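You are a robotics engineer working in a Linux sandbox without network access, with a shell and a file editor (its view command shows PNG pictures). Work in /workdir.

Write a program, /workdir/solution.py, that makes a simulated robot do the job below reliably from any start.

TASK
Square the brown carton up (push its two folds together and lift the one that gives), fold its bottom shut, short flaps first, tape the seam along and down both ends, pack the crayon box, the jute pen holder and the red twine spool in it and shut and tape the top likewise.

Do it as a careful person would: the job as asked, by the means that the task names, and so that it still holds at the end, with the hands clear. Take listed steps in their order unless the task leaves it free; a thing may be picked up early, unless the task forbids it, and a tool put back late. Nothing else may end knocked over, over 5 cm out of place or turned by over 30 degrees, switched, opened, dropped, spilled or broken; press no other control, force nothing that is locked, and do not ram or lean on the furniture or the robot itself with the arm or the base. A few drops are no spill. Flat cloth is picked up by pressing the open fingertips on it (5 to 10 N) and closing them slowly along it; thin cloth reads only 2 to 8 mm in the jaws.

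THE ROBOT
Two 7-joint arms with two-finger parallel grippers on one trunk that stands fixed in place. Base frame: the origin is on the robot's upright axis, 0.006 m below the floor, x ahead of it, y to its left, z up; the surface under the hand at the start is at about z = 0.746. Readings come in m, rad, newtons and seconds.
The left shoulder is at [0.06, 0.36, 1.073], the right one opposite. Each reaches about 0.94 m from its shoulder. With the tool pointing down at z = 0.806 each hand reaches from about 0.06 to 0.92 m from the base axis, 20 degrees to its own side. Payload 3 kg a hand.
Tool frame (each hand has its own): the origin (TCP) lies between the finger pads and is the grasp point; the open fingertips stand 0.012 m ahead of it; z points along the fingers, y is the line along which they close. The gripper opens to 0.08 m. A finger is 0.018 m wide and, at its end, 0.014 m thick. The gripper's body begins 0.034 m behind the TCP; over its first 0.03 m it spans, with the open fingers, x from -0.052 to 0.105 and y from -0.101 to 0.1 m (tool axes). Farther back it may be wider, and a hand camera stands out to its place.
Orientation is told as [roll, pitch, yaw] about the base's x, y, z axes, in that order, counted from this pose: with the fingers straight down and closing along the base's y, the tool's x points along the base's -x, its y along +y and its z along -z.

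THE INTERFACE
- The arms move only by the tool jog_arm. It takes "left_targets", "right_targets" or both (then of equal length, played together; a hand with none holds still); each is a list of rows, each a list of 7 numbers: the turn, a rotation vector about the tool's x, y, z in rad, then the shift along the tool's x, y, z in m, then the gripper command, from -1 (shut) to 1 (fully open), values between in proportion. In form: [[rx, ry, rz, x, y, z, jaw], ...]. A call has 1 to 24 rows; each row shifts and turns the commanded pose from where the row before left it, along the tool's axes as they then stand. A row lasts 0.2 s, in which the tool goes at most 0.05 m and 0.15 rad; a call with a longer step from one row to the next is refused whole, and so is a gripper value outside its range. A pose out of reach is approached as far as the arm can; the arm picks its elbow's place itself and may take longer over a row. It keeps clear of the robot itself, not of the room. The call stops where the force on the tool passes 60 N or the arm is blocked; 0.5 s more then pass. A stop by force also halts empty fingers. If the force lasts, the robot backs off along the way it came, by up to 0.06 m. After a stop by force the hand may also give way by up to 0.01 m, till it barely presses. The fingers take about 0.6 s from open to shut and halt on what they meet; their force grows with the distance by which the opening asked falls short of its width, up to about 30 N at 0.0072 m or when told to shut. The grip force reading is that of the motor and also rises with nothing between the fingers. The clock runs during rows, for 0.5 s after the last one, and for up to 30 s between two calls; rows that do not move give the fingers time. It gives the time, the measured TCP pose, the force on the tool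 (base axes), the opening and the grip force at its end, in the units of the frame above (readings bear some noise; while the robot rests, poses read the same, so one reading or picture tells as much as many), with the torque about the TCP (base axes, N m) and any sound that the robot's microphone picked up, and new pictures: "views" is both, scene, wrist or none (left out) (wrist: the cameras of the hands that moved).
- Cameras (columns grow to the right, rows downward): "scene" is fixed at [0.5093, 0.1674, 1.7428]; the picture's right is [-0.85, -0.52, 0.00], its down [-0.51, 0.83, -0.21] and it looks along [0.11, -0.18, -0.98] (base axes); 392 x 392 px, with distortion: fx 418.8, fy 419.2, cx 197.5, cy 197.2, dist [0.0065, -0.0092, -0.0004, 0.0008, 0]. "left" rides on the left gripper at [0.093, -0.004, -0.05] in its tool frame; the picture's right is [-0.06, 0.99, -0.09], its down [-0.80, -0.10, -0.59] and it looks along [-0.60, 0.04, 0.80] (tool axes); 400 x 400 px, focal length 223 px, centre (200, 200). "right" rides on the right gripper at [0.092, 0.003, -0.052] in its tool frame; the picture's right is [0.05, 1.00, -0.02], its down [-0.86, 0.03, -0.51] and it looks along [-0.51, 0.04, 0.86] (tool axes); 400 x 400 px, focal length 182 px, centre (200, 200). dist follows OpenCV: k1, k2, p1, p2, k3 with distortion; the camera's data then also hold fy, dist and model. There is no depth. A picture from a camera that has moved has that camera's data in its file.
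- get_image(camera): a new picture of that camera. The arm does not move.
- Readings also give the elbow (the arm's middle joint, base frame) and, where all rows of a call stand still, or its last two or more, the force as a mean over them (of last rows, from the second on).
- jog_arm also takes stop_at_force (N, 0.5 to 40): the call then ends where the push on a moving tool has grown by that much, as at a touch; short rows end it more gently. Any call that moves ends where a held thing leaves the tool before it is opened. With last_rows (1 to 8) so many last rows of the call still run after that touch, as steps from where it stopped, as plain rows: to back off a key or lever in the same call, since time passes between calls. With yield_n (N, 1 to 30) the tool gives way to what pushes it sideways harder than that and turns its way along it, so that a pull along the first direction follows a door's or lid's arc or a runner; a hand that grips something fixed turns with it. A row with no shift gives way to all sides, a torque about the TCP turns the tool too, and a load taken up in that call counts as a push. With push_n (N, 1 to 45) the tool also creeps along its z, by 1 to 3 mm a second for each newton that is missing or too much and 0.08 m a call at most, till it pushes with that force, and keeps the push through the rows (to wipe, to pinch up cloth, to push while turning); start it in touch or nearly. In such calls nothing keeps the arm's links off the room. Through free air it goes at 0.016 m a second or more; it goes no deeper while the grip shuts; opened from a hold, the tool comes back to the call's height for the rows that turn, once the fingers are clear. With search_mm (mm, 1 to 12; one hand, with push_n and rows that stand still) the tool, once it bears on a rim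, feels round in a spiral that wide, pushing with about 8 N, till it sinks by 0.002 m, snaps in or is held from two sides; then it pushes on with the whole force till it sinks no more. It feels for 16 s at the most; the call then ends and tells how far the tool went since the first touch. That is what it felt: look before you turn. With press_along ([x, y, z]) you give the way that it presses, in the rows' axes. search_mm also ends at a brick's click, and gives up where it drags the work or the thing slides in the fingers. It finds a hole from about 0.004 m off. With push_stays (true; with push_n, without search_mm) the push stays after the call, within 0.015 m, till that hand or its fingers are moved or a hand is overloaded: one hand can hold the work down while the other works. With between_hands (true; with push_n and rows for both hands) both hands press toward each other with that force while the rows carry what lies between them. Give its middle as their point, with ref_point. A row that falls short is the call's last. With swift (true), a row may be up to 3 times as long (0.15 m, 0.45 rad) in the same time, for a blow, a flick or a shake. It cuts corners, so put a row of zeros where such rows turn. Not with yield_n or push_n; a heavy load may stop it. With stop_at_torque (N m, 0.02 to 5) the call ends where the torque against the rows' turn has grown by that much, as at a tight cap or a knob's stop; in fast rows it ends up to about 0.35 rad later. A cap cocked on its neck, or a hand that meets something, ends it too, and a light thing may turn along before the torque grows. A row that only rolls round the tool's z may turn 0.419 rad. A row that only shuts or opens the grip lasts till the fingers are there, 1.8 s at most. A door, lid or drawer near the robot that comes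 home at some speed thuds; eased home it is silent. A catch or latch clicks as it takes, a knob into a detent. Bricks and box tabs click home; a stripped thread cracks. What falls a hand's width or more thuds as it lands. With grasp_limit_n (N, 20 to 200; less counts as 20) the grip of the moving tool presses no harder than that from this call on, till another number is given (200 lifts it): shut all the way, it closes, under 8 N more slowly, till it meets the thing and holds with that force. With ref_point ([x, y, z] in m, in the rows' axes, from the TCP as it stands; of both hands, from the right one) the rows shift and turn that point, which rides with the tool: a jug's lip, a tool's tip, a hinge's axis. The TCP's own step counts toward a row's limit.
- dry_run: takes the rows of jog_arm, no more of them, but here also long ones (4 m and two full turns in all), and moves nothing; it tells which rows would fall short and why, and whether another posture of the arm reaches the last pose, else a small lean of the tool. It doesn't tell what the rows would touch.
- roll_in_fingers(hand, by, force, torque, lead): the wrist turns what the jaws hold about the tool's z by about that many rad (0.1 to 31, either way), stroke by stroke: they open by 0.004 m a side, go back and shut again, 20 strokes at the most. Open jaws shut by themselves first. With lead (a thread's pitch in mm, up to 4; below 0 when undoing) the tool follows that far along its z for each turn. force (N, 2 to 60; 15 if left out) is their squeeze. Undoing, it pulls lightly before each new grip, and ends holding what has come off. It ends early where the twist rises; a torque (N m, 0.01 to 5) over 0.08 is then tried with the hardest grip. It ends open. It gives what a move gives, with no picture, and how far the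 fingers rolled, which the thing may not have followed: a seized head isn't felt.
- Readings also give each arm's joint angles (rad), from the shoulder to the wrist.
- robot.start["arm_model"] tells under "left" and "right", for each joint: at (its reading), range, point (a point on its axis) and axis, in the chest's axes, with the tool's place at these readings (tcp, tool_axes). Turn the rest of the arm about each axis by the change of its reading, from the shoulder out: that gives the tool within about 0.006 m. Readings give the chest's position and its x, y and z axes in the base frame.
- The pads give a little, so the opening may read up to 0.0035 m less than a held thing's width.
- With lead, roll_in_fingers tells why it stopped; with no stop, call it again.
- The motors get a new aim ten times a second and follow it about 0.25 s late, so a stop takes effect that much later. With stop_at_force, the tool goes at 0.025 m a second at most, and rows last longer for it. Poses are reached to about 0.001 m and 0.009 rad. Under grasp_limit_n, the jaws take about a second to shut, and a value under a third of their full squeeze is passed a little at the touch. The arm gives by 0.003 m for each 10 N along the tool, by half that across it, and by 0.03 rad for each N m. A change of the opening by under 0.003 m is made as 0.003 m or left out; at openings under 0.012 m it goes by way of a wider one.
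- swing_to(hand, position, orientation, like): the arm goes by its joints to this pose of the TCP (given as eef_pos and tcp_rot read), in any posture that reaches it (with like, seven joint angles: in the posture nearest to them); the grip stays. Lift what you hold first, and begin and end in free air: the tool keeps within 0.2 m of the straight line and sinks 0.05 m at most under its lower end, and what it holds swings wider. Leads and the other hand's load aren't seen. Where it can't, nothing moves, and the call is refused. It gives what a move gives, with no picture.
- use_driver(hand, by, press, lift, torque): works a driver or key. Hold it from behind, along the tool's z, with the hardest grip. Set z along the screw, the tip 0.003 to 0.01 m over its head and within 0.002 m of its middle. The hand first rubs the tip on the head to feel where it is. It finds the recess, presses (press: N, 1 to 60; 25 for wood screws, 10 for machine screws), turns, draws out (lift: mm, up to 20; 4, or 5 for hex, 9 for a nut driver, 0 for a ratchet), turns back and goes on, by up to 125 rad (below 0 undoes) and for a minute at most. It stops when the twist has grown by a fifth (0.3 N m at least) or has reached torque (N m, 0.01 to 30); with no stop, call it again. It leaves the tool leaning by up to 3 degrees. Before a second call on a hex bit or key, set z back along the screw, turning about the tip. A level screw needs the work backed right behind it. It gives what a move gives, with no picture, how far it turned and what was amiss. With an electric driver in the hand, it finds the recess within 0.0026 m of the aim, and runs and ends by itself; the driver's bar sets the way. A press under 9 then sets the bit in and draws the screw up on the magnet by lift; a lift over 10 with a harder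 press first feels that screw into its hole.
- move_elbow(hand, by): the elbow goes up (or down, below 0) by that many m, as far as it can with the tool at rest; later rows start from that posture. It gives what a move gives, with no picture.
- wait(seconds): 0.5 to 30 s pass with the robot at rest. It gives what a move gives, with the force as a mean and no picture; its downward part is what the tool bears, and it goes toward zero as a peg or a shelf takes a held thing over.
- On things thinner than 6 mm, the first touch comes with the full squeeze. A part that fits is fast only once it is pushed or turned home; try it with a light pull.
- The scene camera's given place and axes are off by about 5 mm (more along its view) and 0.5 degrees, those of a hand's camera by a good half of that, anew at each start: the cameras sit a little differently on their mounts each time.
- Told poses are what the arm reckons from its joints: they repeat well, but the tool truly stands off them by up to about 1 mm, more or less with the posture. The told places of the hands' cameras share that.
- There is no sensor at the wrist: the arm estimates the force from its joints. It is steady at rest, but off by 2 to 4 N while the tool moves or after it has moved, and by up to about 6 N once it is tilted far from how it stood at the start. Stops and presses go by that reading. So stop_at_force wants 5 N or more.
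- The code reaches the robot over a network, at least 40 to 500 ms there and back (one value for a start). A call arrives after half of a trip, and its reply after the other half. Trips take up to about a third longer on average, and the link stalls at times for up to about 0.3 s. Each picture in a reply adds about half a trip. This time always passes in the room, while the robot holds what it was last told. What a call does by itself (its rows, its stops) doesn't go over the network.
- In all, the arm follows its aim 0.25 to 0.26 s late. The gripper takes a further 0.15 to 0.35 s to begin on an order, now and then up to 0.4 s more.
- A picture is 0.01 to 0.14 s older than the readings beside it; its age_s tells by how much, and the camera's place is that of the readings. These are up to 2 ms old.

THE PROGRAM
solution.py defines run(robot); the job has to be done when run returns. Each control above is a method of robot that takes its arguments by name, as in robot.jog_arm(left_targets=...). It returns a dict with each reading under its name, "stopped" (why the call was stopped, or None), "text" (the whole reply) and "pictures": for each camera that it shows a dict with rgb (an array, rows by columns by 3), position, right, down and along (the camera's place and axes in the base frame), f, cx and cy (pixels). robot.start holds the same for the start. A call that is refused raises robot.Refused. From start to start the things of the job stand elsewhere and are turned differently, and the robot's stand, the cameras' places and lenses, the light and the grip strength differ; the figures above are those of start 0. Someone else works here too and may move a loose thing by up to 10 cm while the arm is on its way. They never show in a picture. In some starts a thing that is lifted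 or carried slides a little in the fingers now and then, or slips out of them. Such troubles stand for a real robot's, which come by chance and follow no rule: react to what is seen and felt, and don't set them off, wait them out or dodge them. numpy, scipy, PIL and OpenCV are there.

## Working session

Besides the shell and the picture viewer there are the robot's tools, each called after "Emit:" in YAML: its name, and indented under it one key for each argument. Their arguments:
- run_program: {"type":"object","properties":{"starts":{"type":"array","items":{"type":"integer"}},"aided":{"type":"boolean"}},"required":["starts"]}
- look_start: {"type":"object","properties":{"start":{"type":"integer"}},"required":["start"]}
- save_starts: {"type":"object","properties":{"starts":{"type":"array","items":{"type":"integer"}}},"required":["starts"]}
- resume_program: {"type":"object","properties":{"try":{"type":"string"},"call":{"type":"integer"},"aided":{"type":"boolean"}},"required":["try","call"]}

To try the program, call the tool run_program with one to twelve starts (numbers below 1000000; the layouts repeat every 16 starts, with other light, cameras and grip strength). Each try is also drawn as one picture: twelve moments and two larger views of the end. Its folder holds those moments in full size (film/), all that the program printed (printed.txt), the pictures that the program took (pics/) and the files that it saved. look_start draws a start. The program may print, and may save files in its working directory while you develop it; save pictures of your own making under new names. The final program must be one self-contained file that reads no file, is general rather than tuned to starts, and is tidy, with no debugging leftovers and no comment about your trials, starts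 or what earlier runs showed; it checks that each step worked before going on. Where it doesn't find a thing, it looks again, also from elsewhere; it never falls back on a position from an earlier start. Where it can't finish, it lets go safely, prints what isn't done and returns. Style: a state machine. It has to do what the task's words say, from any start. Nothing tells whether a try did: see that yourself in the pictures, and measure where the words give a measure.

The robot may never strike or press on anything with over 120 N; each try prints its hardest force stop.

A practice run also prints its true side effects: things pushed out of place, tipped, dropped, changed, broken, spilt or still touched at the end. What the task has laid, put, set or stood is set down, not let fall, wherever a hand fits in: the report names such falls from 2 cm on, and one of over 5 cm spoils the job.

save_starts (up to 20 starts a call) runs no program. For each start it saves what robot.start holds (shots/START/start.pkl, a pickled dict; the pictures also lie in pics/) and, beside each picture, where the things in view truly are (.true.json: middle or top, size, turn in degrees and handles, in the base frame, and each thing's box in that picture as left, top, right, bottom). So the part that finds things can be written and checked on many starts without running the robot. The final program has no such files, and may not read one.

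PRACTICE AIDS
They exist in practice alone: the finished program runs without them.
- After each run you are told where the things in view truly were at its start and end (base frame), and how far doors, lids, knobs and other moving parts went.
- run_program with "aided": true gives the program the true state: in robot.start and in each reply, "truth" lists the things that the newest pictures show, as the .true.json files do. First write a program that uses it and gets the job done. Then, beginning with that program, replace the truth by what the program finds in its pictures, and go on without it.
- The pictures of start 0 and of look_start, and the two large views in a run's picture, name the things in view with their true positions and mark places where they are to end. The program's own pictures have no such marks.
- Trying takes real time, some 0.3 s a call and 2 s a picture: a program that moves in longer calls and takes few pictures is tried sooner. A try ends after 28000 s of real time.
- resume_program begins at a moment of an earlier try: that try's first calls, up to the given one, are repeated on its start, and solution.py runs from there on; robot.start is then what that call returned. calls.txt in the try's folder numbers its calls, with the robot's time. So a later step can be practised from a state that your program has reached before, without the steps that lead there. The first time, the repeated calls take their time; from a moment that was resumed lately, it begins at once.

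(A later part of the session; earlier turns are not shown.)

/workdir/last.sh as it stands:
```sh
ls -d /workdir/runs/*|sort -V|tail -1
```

```bash
cd /workdir && cat $(./last.sh)/log.txt | cut -c1-230
```

```text
== 0 survey t=0 LW=2 carton:614,16,749/-86 wall:625,-133,758/0 box:757,284,760/-97 spool:667,366,768/-141 holder:503,285,783/88
  1 survey:740 | l 400,301,1199 e=0,1,-1 r=0 F=-2,-1,0 g=80 | r 400,-300,1200 e=0,0,0 r=0 F=0,-2,2 g=80  
  5 rest:699 | l 509,114,1099 e=0,-1,-1 r=0 F=-3,0,-1 g=80 | r 486,-191,1100 e=0,0,0 r=0 F=0,-2,2 g=80  
  > 9 find tape gun 0.52 560,-327,746/-37.0
  > 9 find twine spool 0.36 667,367,746/-2.3
  > 9 find pen holder 0.34 503,285,746/-2.3
  > 9 find crayon box 0.28 758,289,746/-97.0
== 9 feel_table t=7 LW=2 gun:602,-341,776/-38
  10 feel_table:775 | r 482,-490,773 e=1,-1,0 r=0 F=2,-2,2 g=20  
  11 feel_table:776 | r 482,-489,760 e=1,0,17 r=0 F=0,-2,2 g=20  stopped in row 8 (right hand): the force on the tool changed by as much as was asked; the commanded 
  12 feel_table:779 | r 482,-488,1007 e=0,1,-1 r=0 F=0,-1,1 g=20  
  > 12 choose_work_place work 575,-5,748/0.0 flat 618,-58,748/4.5 table 422,32,748/-2.3 leaflet 834,-20,748/1.4
== 12 make_room t=21 LW=2
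  14 take:840 | r 560,-327,907 e=1,1,0 r=0 F=2,-2,3 g=60  
  > 15 find tape gun 0.70 558,-327,748/-38.0
  > 15 polish 558,-327,748/-37.6 []
  16 take:843 | r 558,-328,776 e=0,0,-1 r=0 F=2,-2,1 g=60  
  17 take:844 | r 558,-328,776 e=-1,-1,-1 r=0 F=2,-2,2 g=22  
  18 carry:862 | r 536,-364,862 e=0,0,-1 r=0 F=2,0,-2 g=22  
  19 put:850 | r 536,-364,789 e=0,0,0 r=0 F=1,0,-2 g=22  
  20 put:851 | r 536,-364,776 e=0,-1,0 r=0 F=1,-2,-1 g=22  
  21 put:852 | r 536,-364,776 e=0,-1,0 r=0 F=2,-3,1 g=36  
  22 put:853 | r 536,-363,976 e=0,1,0 r=0 F=3,-1,2 g=36  
== 22 make_room t=39 LW=2 gun:580,-379,776/-40
  24 take:840 | l 503,284,938 e=1,-1,-1 r=0 F=0,-2,1 g=80  
  > 25 find pen holder 0.51 503,286,748/-2.3
  > 25 polish 502,287,748/-6.4 [28.  71.6]
  26 take:843 | l 504,286,809 e=1,-1,0 r=0 F=1,-1,0 g=80  
  27 take:844 | l 503,286,809 e=1,-1,0 r=0 F=2,0,0 g=56  
  28 carry:862 | l 494,433,820 e=1,-1,-2 r=0 F=0,-2,0 g=56  
  29 put:850 | l 494,433,820 e=1,-1,-2 r=0 F=0,-2,0 g=56  
  30 put:851 | l 495,433,809 e=1,-1,0 r=0 F=-3,-2,5 g=56  
  31 put:852 | l 495,433,809 e=1,-1,0 r=0 F=-2,-2,1 g=70  
  32 put:853 | l 494,434,1007 e=0,0,-2 r=0 F=1,-1,-1 g=70  
== 32 make_room t=55 LW=2 holder:495,433,783/88
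== 32 slide t=55 LW=2
  33 rest:699 | l 484,90,1048 e=1,-1,0 r=0 F=0,-1,0 g=80 | r 496,-215,1047 e=1,1,-1 r=0 F=0,-3,2 g=80  
  > 37 see_flat 617,-56,748/4.2
  38 slide:803 | l 609,54,791 e=0,0,0 r=0 F=0,1,0 g=60 | r 626,-166,790 e=0,0,0 r=0 F=0,-2,2 g=60  
  39 slide:804 | l 609,54,770 e=0,0,4 r=0 F=-3,0,9 g=60 | r 626,-166,772 e=1,0,7 r=0 F=-4,-3,17 g=60  
  40 slide:805 | l 576,70,860 e=1,0,0 r=0 F=0,-2,-1 g=60 | r 575,-150,860 e=0,0,0 r=0 F=2,-1,3 g=60  
== 40 slide t=69 LW=2 wall:580,-118,758/0
  41 rest:699 | l 483,92,1048 e=0,0,-1 r=0 F=0,0,0 g=80 | r 494,-215,1048 e=0,-1,0 r=0 F=2,-2,1 g=80  
  > 45 see_flat 580,-42,748/-0.2
== 45 make_room t=72 LW=2
== 45 slide t=72 LW=2
  46 rest:699 | l 451,112,1048 e=-1,0,0 r=0 F=0,-2,-2 g=80 | r 450,-195,1049 e=0,0,1 r=0 F=2,-2,2 g=80  
  > 50 see_flat 579,-42,748/-0.2
== 50 square t=75 LW=2
  51 square:894 | l 580,160,761 e=0,0,0 r=0 F=0,-2,0 g=41 | r 578,-196,772 e=0,0,1 r=0 F=1,-2,2 g=80  
  52 square:895 | l 580,151,761 e=0,11,0 r=1 F=-2,25,5 g=41 | r 580,-185,793 e=1,-10,1 r=1 F=1,-23,6 g=80  
  53 square:896 | l 580,143,761 e=0,2,0 r=0 F=-1,6,0 g=41 | r 579,-163,863 e=0,-2,0 r=0 F=2,-6,3 g=80  
  54 square:897 | l 580,142,765 e=1,2,1 r=1 F=-1,4,1 g=41 | r 579,-80,916 e=0,-2,-1 r=0 F=1,-5,2 g=80  
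  55 square:898 | l 581,149,764 e=1,2,0 r=0 F=0,3,-3 g=41 | r 580,-62,916 e=1,-2,3 r=1 F=2,-6,9 g=80  
  56 square:899 | l 580,290,1014 e=0,0,0 r=0 F=1,-2,-2 g=41  
  58 square:900 | r 579,-86,965 e=0,0,-1 r=0 F=1,-2,3 g=80  
  59 rest:699 | l 451,147,1148 e=0,0,0 r=0 F=1,-2,1 g=80 | r 450,-159,1147 e=0,0,-1 r=0 F=1,-1,2 g=80  
  > 63 fitted 0.54 lying 579,-18,748/-0.2 (0, 0, 0, 0) skew 18 moved 0,-11 err -1,-1
== 63 stand_up t=107 LW=70 carton:580,-17,749/-90 wall:580,-67,894/0 leaflet:928,-21,880/-90
  64 roll_over:921 | l 580,126,866 e=0,0,0 r=0 F=-1,1,1 g=30 | r 578,-208,867 e=0,1,0 r=0 F=3,1,6 g=30  
  65 roll_over:923 | l 580,109,866 e=1,6,0 r=0 F=-3,10,-2 g=30 | r 579,-143,867 e=0,-4,1 r=0 F=2,-11,3 g=30  
  67 roll_over:924 | l 616,122,887 e=0,6,0 r=0 F=-1,8,-2 g=30 | r 615,-130,887 e=1,-4,0 r=0 F=1,-9,3 g=30  
  68 roll_over:926 | l 615,145,878 e=0,1,1 r=0 F=1,-2,-3 g=30 | r 615,-154,877 e=0,0,0 r=0 F=1,-1,3 g=30  
  69 roll_over:927 | l 615,180,1029 e=0,1,0 r=0 F=-1,-1,-2 g=30 | r 614,-188,1029 e=0,1,1 r=0 F=4,-1,2 g=30  
  70 rest:699 | l 447,150,1149 e=0,1,1 r=0 F=-1,-2,-2 g=80 | r 446,-158,1149 e=0,0,0 r=0 F=2,-1,1 g=80  
  > 74 fitted 0.55 across 573,-4,748/1.1 (0, 0, 0, 3) skew 0 moved -2,1 err 0,0
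== 74 fold_short t=134 FT=1 LW=90 carton:496,-4,876/-90/t90 wall:650,-5,876/0 gun:580,-381,776/-41
  75 fold_short:989 | l 580,167,969 e=0,0,0 r=0 F=1,-1,-2 g=61 | r 586,-174,969 e=0,0,1 r=0 F=2,-3,2 g=60  
  76 fold_short:989 | l 581,113,914 e=0,-3,2 r=0 F=1,-8,5 g=60 | r 585,-120,914 e=-1,3,2 r=0 F=0,2,6 g=61  
  77 fold_short:989 | l 581,118,911 e=0,-2,0 r=0 F=0,-3,0 g=59 | r 585,-125,911 e=0,2,0 r=0 F=0,0,4 g=60  
  78 fold_short:989 | l 581,114,1048 e=0,0,-1 r=0 F=0,-1,-1 g=59 | r 585,-122,1049 e=0,0,0 r=0 F=2,-1,2 g=60  
  79 rest:699 | l 442,147,1147 e=0,0,-1 r=0 F=-1,-1,0 g=80 | r 447,-160,1148 e=0,0,-1 r=0 F=1,-2,2 g=80  
  > 83 fitted 0.51 across 572,-6,748/-1.9 (96, 96, 0, 3) skew 0 moved -1,-2 err 0,-1
== 83 turn_along t=153 LB=94 RB=95 LW=87 carton:496,2,876/-92/t90 wall:649,-11,876/0
  84 swivel:956 | l 445,267,1148 e=-1,0,-1 r=0 F=0,-4,0 g=80 | r 495,-4,990 e=0,0,0 r=0 F=2,-2,2 g=60  
  85 swivel:958 | r 495,-3,990 e=0,0,0 r=0 F=0,-2,2 g=40  
  86 swivel:959 | r 495,-3,990 e=0,0,0 r=0 F=0,-2,2 g=3  
  87 swivel:961 | r 575,-82,990 e=0,0,0 r=0 F=1,-1,2 g=3  
  88 swivel:962 | r 575,-82,990 e=0,0,0 r=0 F=1,-1,1 g=50  
  89 swivel:963 | r 575,-82,1070 e=0,0,0 r=0 F=1,-1,1 g=50  
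  90 rest:699 | l 446,148,1148 e=-1,0,0 r=0 F=-2,-1,1 g=80 | r 447,-158,1148 e=0,0,0 r=0 F=0,0,2 g=80  
  > 94 fitted 0.49 along 572,-3,748/0.1 (87, 78, 3, 0) skew 0 moved -3,2 err -1,2
== 94 fold_long t=175 LB=81 RB=87 LW=87 carton:570,-82,876/0/t90 wall:576,71,876/0
  95 fold_long:1008 | l 573,111,995 e=1,1,-1 r=0 F=3,-1,0 g=60 | r 572,-116,995 e=0,0,0 r=0 F=2,-2,2 g=60  
  96 fold_long:1009 | l 575,70,990 e=3,9,4 r=0 F=-1,19,6 g=60 | r 575,-76,990 e=3,-9,4 r=0 F=0,-21,9 g=60  
  97 fold_long:1010 | l 582,71,982 e=10,29,39 r=0 F=-1,6,3 g=60 | r 582,-77,983 e=9,-30,39 r=0 F=0,-10,4 g=60  stopped in row 10 (right hand): the force on the tool passed its limit at 62 N (the readings are fro
EXC te)
  File "solution.py", line 1203, in step
    return st(j,state)
  File "solution.py", line 1125, in step
    return state()
  File "solution.py", line 1010, in fold_long
    self.hands.both(arc((45, 60, 75, 90, 96)), step=0.004)
    ~~~~~~~~~~~~~~~^^^^^^^^^^^^^^^^^^^^^^^^^^^^^^^^^^^^^^^
  File "solution.py", line 458, in both
    return self.move({hand: way_of(side) for hand, side in HANDS.items()}, **options)
           ~~~~~~~~~^^^^^^^^^^^^^^^^^^^^^^^^^^^^^^^^^^^^^^^^^^^^^^^^^^^^^^^^^^^^^^^^^
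  File "solution.py", line 1173, in move
    try: r=mv(h,ways,*a,**k); return r
           ~~^^^^^^^^^^^^^^^
  File "solution.py", line 445, in move
    raise Setback(stopped or f"the {astray[0]} hand fell short")
<run_path>.Setback: stopped in row 10 (right hand): the force on the tool passed its limit at 62 N (the readings are from after the stop); the commanded pose is now the measured one

== end 97 BB=21 FB=22 LB=82 RB=82 BT=2 LW=90 carton:575,-81,876/0/t90 wall:575,73,876/0
```

```bash
cd /workdir && ls && wc -l src/* && cat src/a_geom.py src/e_hands.py src/dev.py build.py
```

```text
build.py
e1.py
e_data.py
e_flip.py
e_flip0.py
e_long.py
e_long0.py
e_pack.py
e_short.py
e_spread.py
e_square.py
e_stand.py
e_tape1.py
e_tape2.py
e_tape3.py
endv.py
fake.py
geo.py
h0.pkl
h1.pkl
h2.pkl
kin.py
l0.pkl
l0.png
last.sh
lay.py
lib0.py
lib1.py
log.txt
mont.py
montr.py
pics
r0.pkl
r0.png
runs
s0.pkl
s0.png
s1.pkl
s1.png
s2.pkl
s2.png
shots
solution.py
src
start0
state.pkl
t.py
t2.py
tr.py
v
vt.py
   89 src/a_geom.py
  150 src/b_vision.py
   67 src/c_shapes.py
   80 src/d_carton.py
   78 src/dev.py
  114 src/e_hands.py
  179 src/f_room.py
  450 src/g_job.py
 1207 total
from dataclasses import dataclass, replace

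import cv2
import numpy as np
from scipy.optimize import minimize
from scipy.spatial.transform import Rotation

X, Y, Z = np.eye(3)
DOWN = np.diag([-1.0, 1.0, -1.0])
HANDS = {"left": 1, "right": -1}
OPEN, TIP = 0.08, 0.012


def vec(*parts):
    return np.array(parts, float)


def unit(v):
    return v / np.linalg.norm(v)


def sin(degrees):
    return np.sin(np.radians(degrees))


def cos(degrees):
    return np.cos(np.radians(degrees))


def wrap(degrees, period=360):
    return (degrees + period / 2) % period - period / 2


def bearing(v):
    return np.degrees(np.arctan2(v[1], v[0]))


def toward(degrees):
    return vec(cos(degrees), sin(degrees), 0)


def turn(axis, degrees):
    return Rotation.from_rotvec(unit(axis) * np.radians(degrees)).as_matrix()


def tool_axes(z, x):
    """The tool's orientation with the fingers along z and the camera on the side of x."""
    z = unit(z)
    x = unit(x - z * (x @ z))
    return np.column_stack([x, np.cross(z, x), z])


class Frame:
    """A point with three axes; as a pose of a hand it may also name the opening of the fingers."""

    def __init__(self, point, axes, gap=None):
        self.point, self.axes, self.gap = np.array(point, float), axes, gap

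    def world(self, local):
        return self.point + np.asarray(local) @ self.axes.T

    def local(self, world):
        return (np.asarray(world) - self.point) @ self.axes

    def at(self, x=0.0, y=0.0, z=0.0):
        return self.world(vec(x, y, z))

    def shifted(self, shift, gap=None):
        return Frame(self.point + shift, self.axes, self.gap if gap is None else gap)


class Place(Frame):
    """An upright frame, turned by yaw degrees."""

    def __init__(self, point, yaw=0.0):
        self.yaw, self.ahead, self.left = float(yaw), toward(yaw), toward(yaw + 90)
        super().__init__(point, np.column_stack([self.ahead, self.left, Z]))

    def moved(self, x=0.0, y=0.0, z=0.0, yaw=0.0):
        return Place(self.at(x, y, z), self.yaw + yaw)

    def distance(self, other):
        return np.linalg.norm((self.point - other.point)[:2])

    def way_to(self, other, steps=10):
        return [Place(self.point + (other.point - self.point) * k, self.yaw + wrap(other.yaw - self.yaw) * k)
                for k in np.arange(1, steps + 1) / steps]


class Setback(Exception):
    """A step did not go as it should."""


class Hands:
    """Moves the two hands through poses in the base frame and takes their pictures."""

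    POSTURE = [0, 0, 0, 2.2, 0, 1.2, -0.5]

    def __init__(self, robot):
        self.robot, self.state = robot, robot.start
        self.aim = {hand: self.pose(hand) for hand in HANDS}
        self.mount_error = dict.fromkeys(HANDS, np.zeros(3))
        self.heard = ""

    def pose(self, hand):
        axes = Rotation.from_euler("xyz", self.state[hand + "_tcp_rot"]).as_matrix() @ DOWN
        return Frame(self.state[hand + "_eef_pos"], axes, self.state[hand + "_finger_gap"])

    def force(self, hand):
        return np.array(self.state[hand + "_wrist_force"])

    @staticmethod
    def row(start, end):
        spin = Rotation.from_matrix(start.axes.T @ end.axes).as_rotvec()
        jaw = 1 if end.gap is None else np.clip(2 * end.gap / OPEN - 1, -1, 1)
        return [*map(float, spin), *map(float, start.local(end.point)), float(jaw)]

    def steps(self, ways, step, spin):
        """Divides the hands' ways into equally many short steps."""
        poses = {hand: [self.aim[hand]] for hand in ways}
        for i in range(max(map(len, ways.values()))):
            legs = {hand: (poses[hand][-1], way[min(i, len(way) - 1)]) for hand, way in ways.items()}
            rows = {hand: np.array(self.row(*leg)) for hand, leg in legs.items()}
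            count = 1 + int(max(max(np.linalg.norm(r[:3]) / spin, np.linalg.norm(r[3:6]) / step) for r in rows.values()))
            for hand, (start, end) in legs.items():
                poses[hand] += [Frame(start.world(rows[hand][3:6] * k),
                                      start.axes @ Rotation.from_rotvec(rows[hand][:3] * k).as_matrix(),
                                      start.gap if end.gap is None else end.gap)
                                for k in np.arange(1, count + 1) / count]
        return poses

    def move(self, ways, step=0.04, spin=0.14, **options):
        """Runs the hands along their ways. With stop_at_force it tells whether they touched; other stops are setbacks."""
        poses = self.steps(ways, step, spin)
        for first in range(0, max(map(len, poses.values())) - 1, 24):
            part = {hand: poses[hand][first:first + 25] for hand in ways}
            rows = {hand + "_targets": [self.row(a, b) for a, b in zip(way, way[1:])] for hand, way in part.items()}
            self.state = self.robot.jog_arm(**rows, **options)
            self.heard += " ".join(line for line in self.state["text"].splitlines() if line.startswith("heard"))
            self.aim.update({hand: way[-1] for hand, way in part.items()})
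            stopped = self.state["stopped"]
            astray = [hand for hand in ways if stopped or self.fell_short(hand)]
            for hand in astray:
                self.aim[hand] = self.pose(hand).shifted(0, self.aim[hand].gap)
            if stopped and "stop_at_force" in options:
                return True
            if astray:
                raise Setback(stopped or f"the {astray[0]} hand fell short")
        return False

    def fell_short(self, hand):
        miss = np.array(self.row(self.pose(hand), self.aim[hand]))
        give = 0.007 + 0.0007 * np.linalg.norm(self.force(hand))
        return np.linalg.norm(miss[3:6]) > give or np.linalg.norm(miss[:3]) > 0.1

    def one(self, hand, *way, **options):
        return self.move({hand: way}, **options)

    def both(self, way_of, **options):
        """Moves both hands along way_of(side), side being 1 for the left hand and -1 for the right."""
        return self.move({hand: way_of(side) for hand, side in HANDS.items()}, **options)

    def grip(self, hand, gap, **options):
        """Opens or shuts the fingers and gives the opening that they reach."""
        self.one(hand, *[self.aim[hand].shifted(0, gap)] * 3, **options)
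        return self.pose(hand).gap

    def reaches(self, hand, *way):
        rows = [self.row(a, b) for a, b in zip((self.aim[hand], *way), way)]
        return "fall short" not in self.robot.dry_run(**{hand + "_targets": rows})["text"]

    def relax(self, hand, pose):
        """Brings a hand that is in free air to a pose with the arm in its natural posture."""
        angles = Rotation.from_matrix(pose.axes @ DOWN).as_euler("xyz")
        try:
            self.state = self.robot.swing_to(hand=hand, position=pose.point.tolist(), orientation=angles.tolist(),
                                             like=self.POSTURE)
        except self.robot.Refused:
            return
        self.aim[hand] = pose.shifted(0, self.aim[hand].gap)
        if self.fell_short(hand):
            self.aim[hand] = self.pose(hand).shifted(0, self.aim[hand].gap)

    def picture(self, camera):
        return self.robot.get_image(camera=camera)["pictures"][camera]

    def view(self, hand):
        return View(self.picture(hand), self.pose(hand), self.mount_error[hand])


def leaning(outward, lean, camera):
    """Fingers down, the wrist leaning toward `outward` by so many degrees."""
    return turn(np.cross(Z, outward), lean) @ tool_axes(-Z, camera)


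def touching(axes, gap, point, normal, fingers=(-1, 1)):
    """The pose in which the given fingertips stand over a point and just touch the plane through it."""
    tips = np.array([(x, side * y, TIP) for side in fingers for x in (-0.009, 0.009)
                     for y in (gap / 2, gap / 2 + 0.014)]) @ axes.T
    middle = tips.mean(0)
    return Frame(point - middle + normal * ((middle - tips) @ normal).max(), axes, gap)




# ---------------- DEV ONLY ----------------
import pickle, base64, zlib, traceback, sys, io
np.set_printoptions(precision=3, suppress=True, linewidth=170)
_log=open('log.txt','w')
def L(*a): _log.write(' '.join(map(str,a))+'\n'); _log.flush()
I=lambda v:','.join(str(int(round(x))) for x in v)
class Spy:
    def __init__(s,r,n): s.r=r; s.n=n; s.start=r.start; s.Refused=r.Refused; s.T={}; s.fresh=set(); s.note(r.start); s.pics=[]; s.job=None
    def note(s,r):
        t=r.get('truth') or []
        if isinstance(t,dict): t=t['things']
        if t: s.T.update({x['name'].replace('brown carton ',''):x for x in t})
    def __getattr__(s,k):
        f=getattr(s.r,k)
        def g(**a):
            s.n+=1; r=f(**a); s.note(r)
            if k=='dry_run' and 'fall short' in r['text']: L('   dry',r['text'][:170])
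            if k=='get_image':
                c=a['camera']; h=s.job.hands; t=None if c=='scene' else (h.pose(c).point,h.pose(c).axes,h.pose(c).gap,h.mount_error[c])
                pickle.dump((s.state,c,r['pictures'][c],t,dict(s.T)),open(f'p{s.n:03d}.pkl','wb'))
            return r
        return g
    def truth(s):
        o=sorted([''.join(w[0] for w in n.split()[:2]).upper()+f"={t['now']:.0f}" for n,t in s.T.items() if 'now' in t and abs(t['now'])>0.5 and n not in('back wall','right wall')],key=lambda x:x[1]+x[0])
        for n in('brown carton','back wall','red tape gun','crayon box','red twine spool','jute pen holder','carton leaflet'):
            t=s.T.get(n)
            if t:
                x=f"{n.split()[-1]}:{I(1000*np.array(t['centre']))}/{t.get('yaw') or 0:.0f}"+(f"/t{t['tilt']:.0f}" if t.get('tilt') else '')
                if s.__dict__.get('o'+n)!=x: o.append(x)
                s.__dict__['o'+n]=x
        return ' '.join(o)
P=lambda p:f'{I(p.point*1000)}/{p.yaw:.1f}'
class _Un(pickle.Unpickler):
    def persistent_load(s,k): return globals()[k]
class _Pk(pickle.Pickler):
    def persistent_id(s,o): return o.__name__ if isinstance(o,type) and globals().get(o.__name__) is o and o.__module__==Job.__module__ else None
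def run(robot):
    spy=Spy(robot,RESUME[0] if RESUME else 0)
    mv=Hands.move
    def move(h,ways,*a,**k):
        n=len(h.heard); r=None
        try: r=mv(h,ways,*a,**k); return r
        finally:
            f=sys._getframe(1)
            while f.f_code.co_name in('one','both','grip','through','roll','move'): f=f.f_back
            o=f'  {spy.n} {f.f_code.co_name}:{f.f_lineno}'
            for c in ways:
                p=h.pose(c); t=ways[c][-1]; o+=f" | {c[0]} {I(p.point*1000)} e={I((p.point-t.point)*1000)} r={np.degrees(np.linalg.norm(h.row(p,t)[:3])):.0f} F={I(h.force(c))} g={p.gap*1000:.0f}"
            L(o,h.heard[n:].replace('heard: ',''),(h.state['stopped'] or '')[:100])
    Hands.move=move
    def spyon(o,name,fmt):
        f=o[name] if isinstance(o,dict) else getattr(o,name)
        def g(*a,**k): r=f(*a,**k); L('  >',spy.n,name,fmt(r,*a)); return r
        o.__setitem__(name,g) if isinstance(o,dict) else setattr(o,name,g)
    def cf(r,*a):
        c=r[1]; o=f'{r[0]:.2f} {c.stance} {P(c.place)} {c.flaps} skew {c.skew} moved {I(1000*a[0].place.local(c.place.point)[:2])}'
        if 'back wall' in spy.T and 'brown carton' in spy.T: o+=' err '+I(1000*(c.place.point-(np.array(spy.T['brown carton']['centre'])+spy.T['brown carton' if c.stance=='lying' else 'back wall']['centre'])/2)[:2])
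        return o
    spyon(Carton,'fitted',cf)
    spyon(Thing,'find',lambda r,*a:f'{a[0].name} {r[0]:.2f} {P(r[1])}')
    spyon(globals(),'polish',lambda r,*a:f'{P(r[0])} {np.round(r[1]*1000,1)}')
    spyon(Job,'see_flat',lambda r,j,*a:P(j.room.flat))
    spyon(Room,'choose_work_place',lambda r,m:f'work {P(m.work)} flat {P(m.flat)} table {P(m.table)} leaflet {P(m.leaflet)}')
    job=Job(spy); first=None
    if RESUME:
        name,d,hd=_Un(io.BytesIO(zlib.decompress(base64.b64decode(RESUME[1])))).load(); job.__dict__.update(d); job.hands.__dict__.update(hd); first=getattr(job,name)
    spy.job=job; st=Job.step
    def step(j,state):
        name=spy.state=state.__name__; L(f"== {spy.n} {name} t={j.hands.state['t']:.0f}",spy.truth())
        f=open(f's{spy.n:03d}_{name}.pkl','wb'); _Pk(f).dump((name,{k:v for k,v in j.__dict__.items() if k!='hands'},{k:v for k,v in j.hands.__dict__.items() if k not in('robot','state')})); f.close()
        if name in STOP and spy.n>(RESUME[0] if RESUME else 0): return None
        return st(j,state)
    Job.step=step
    try: job.run(first)
    except Exception: L('EXC',traceback.format_exc()[-900:])
    L('== end',spy.n,spy.truth())
"""build.py final | build.py [stop=a,b] [from=runs/X/sNNN_state.pkl]"""
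import sys,glob,base64,zlib,os
o=dict(a.split('=') if '=' in a else (a,1) for a in sys.argv[1:])
s=''.join(open(f).read() for f in sorted(glob.glob('/workdir/src/?_*.py')))
if 'final' not in o:
    r=None
    if 'from' in o: f=glob.glob(o['from'])[0]; r=(int(os.path.basename(f)[1:4]),base64.b64encode(zlib.compress(open(f,'rb').read())).decode()); print(f)
    s+=open('/workdir/src/dev.py').read()+f"RESUME={r!r}\nSTOP={str(o.get('stop','')).split(',')!r}\n"
open('/workdir/solution.py','w').write(s); compile(s,'solution.py','exec')
```

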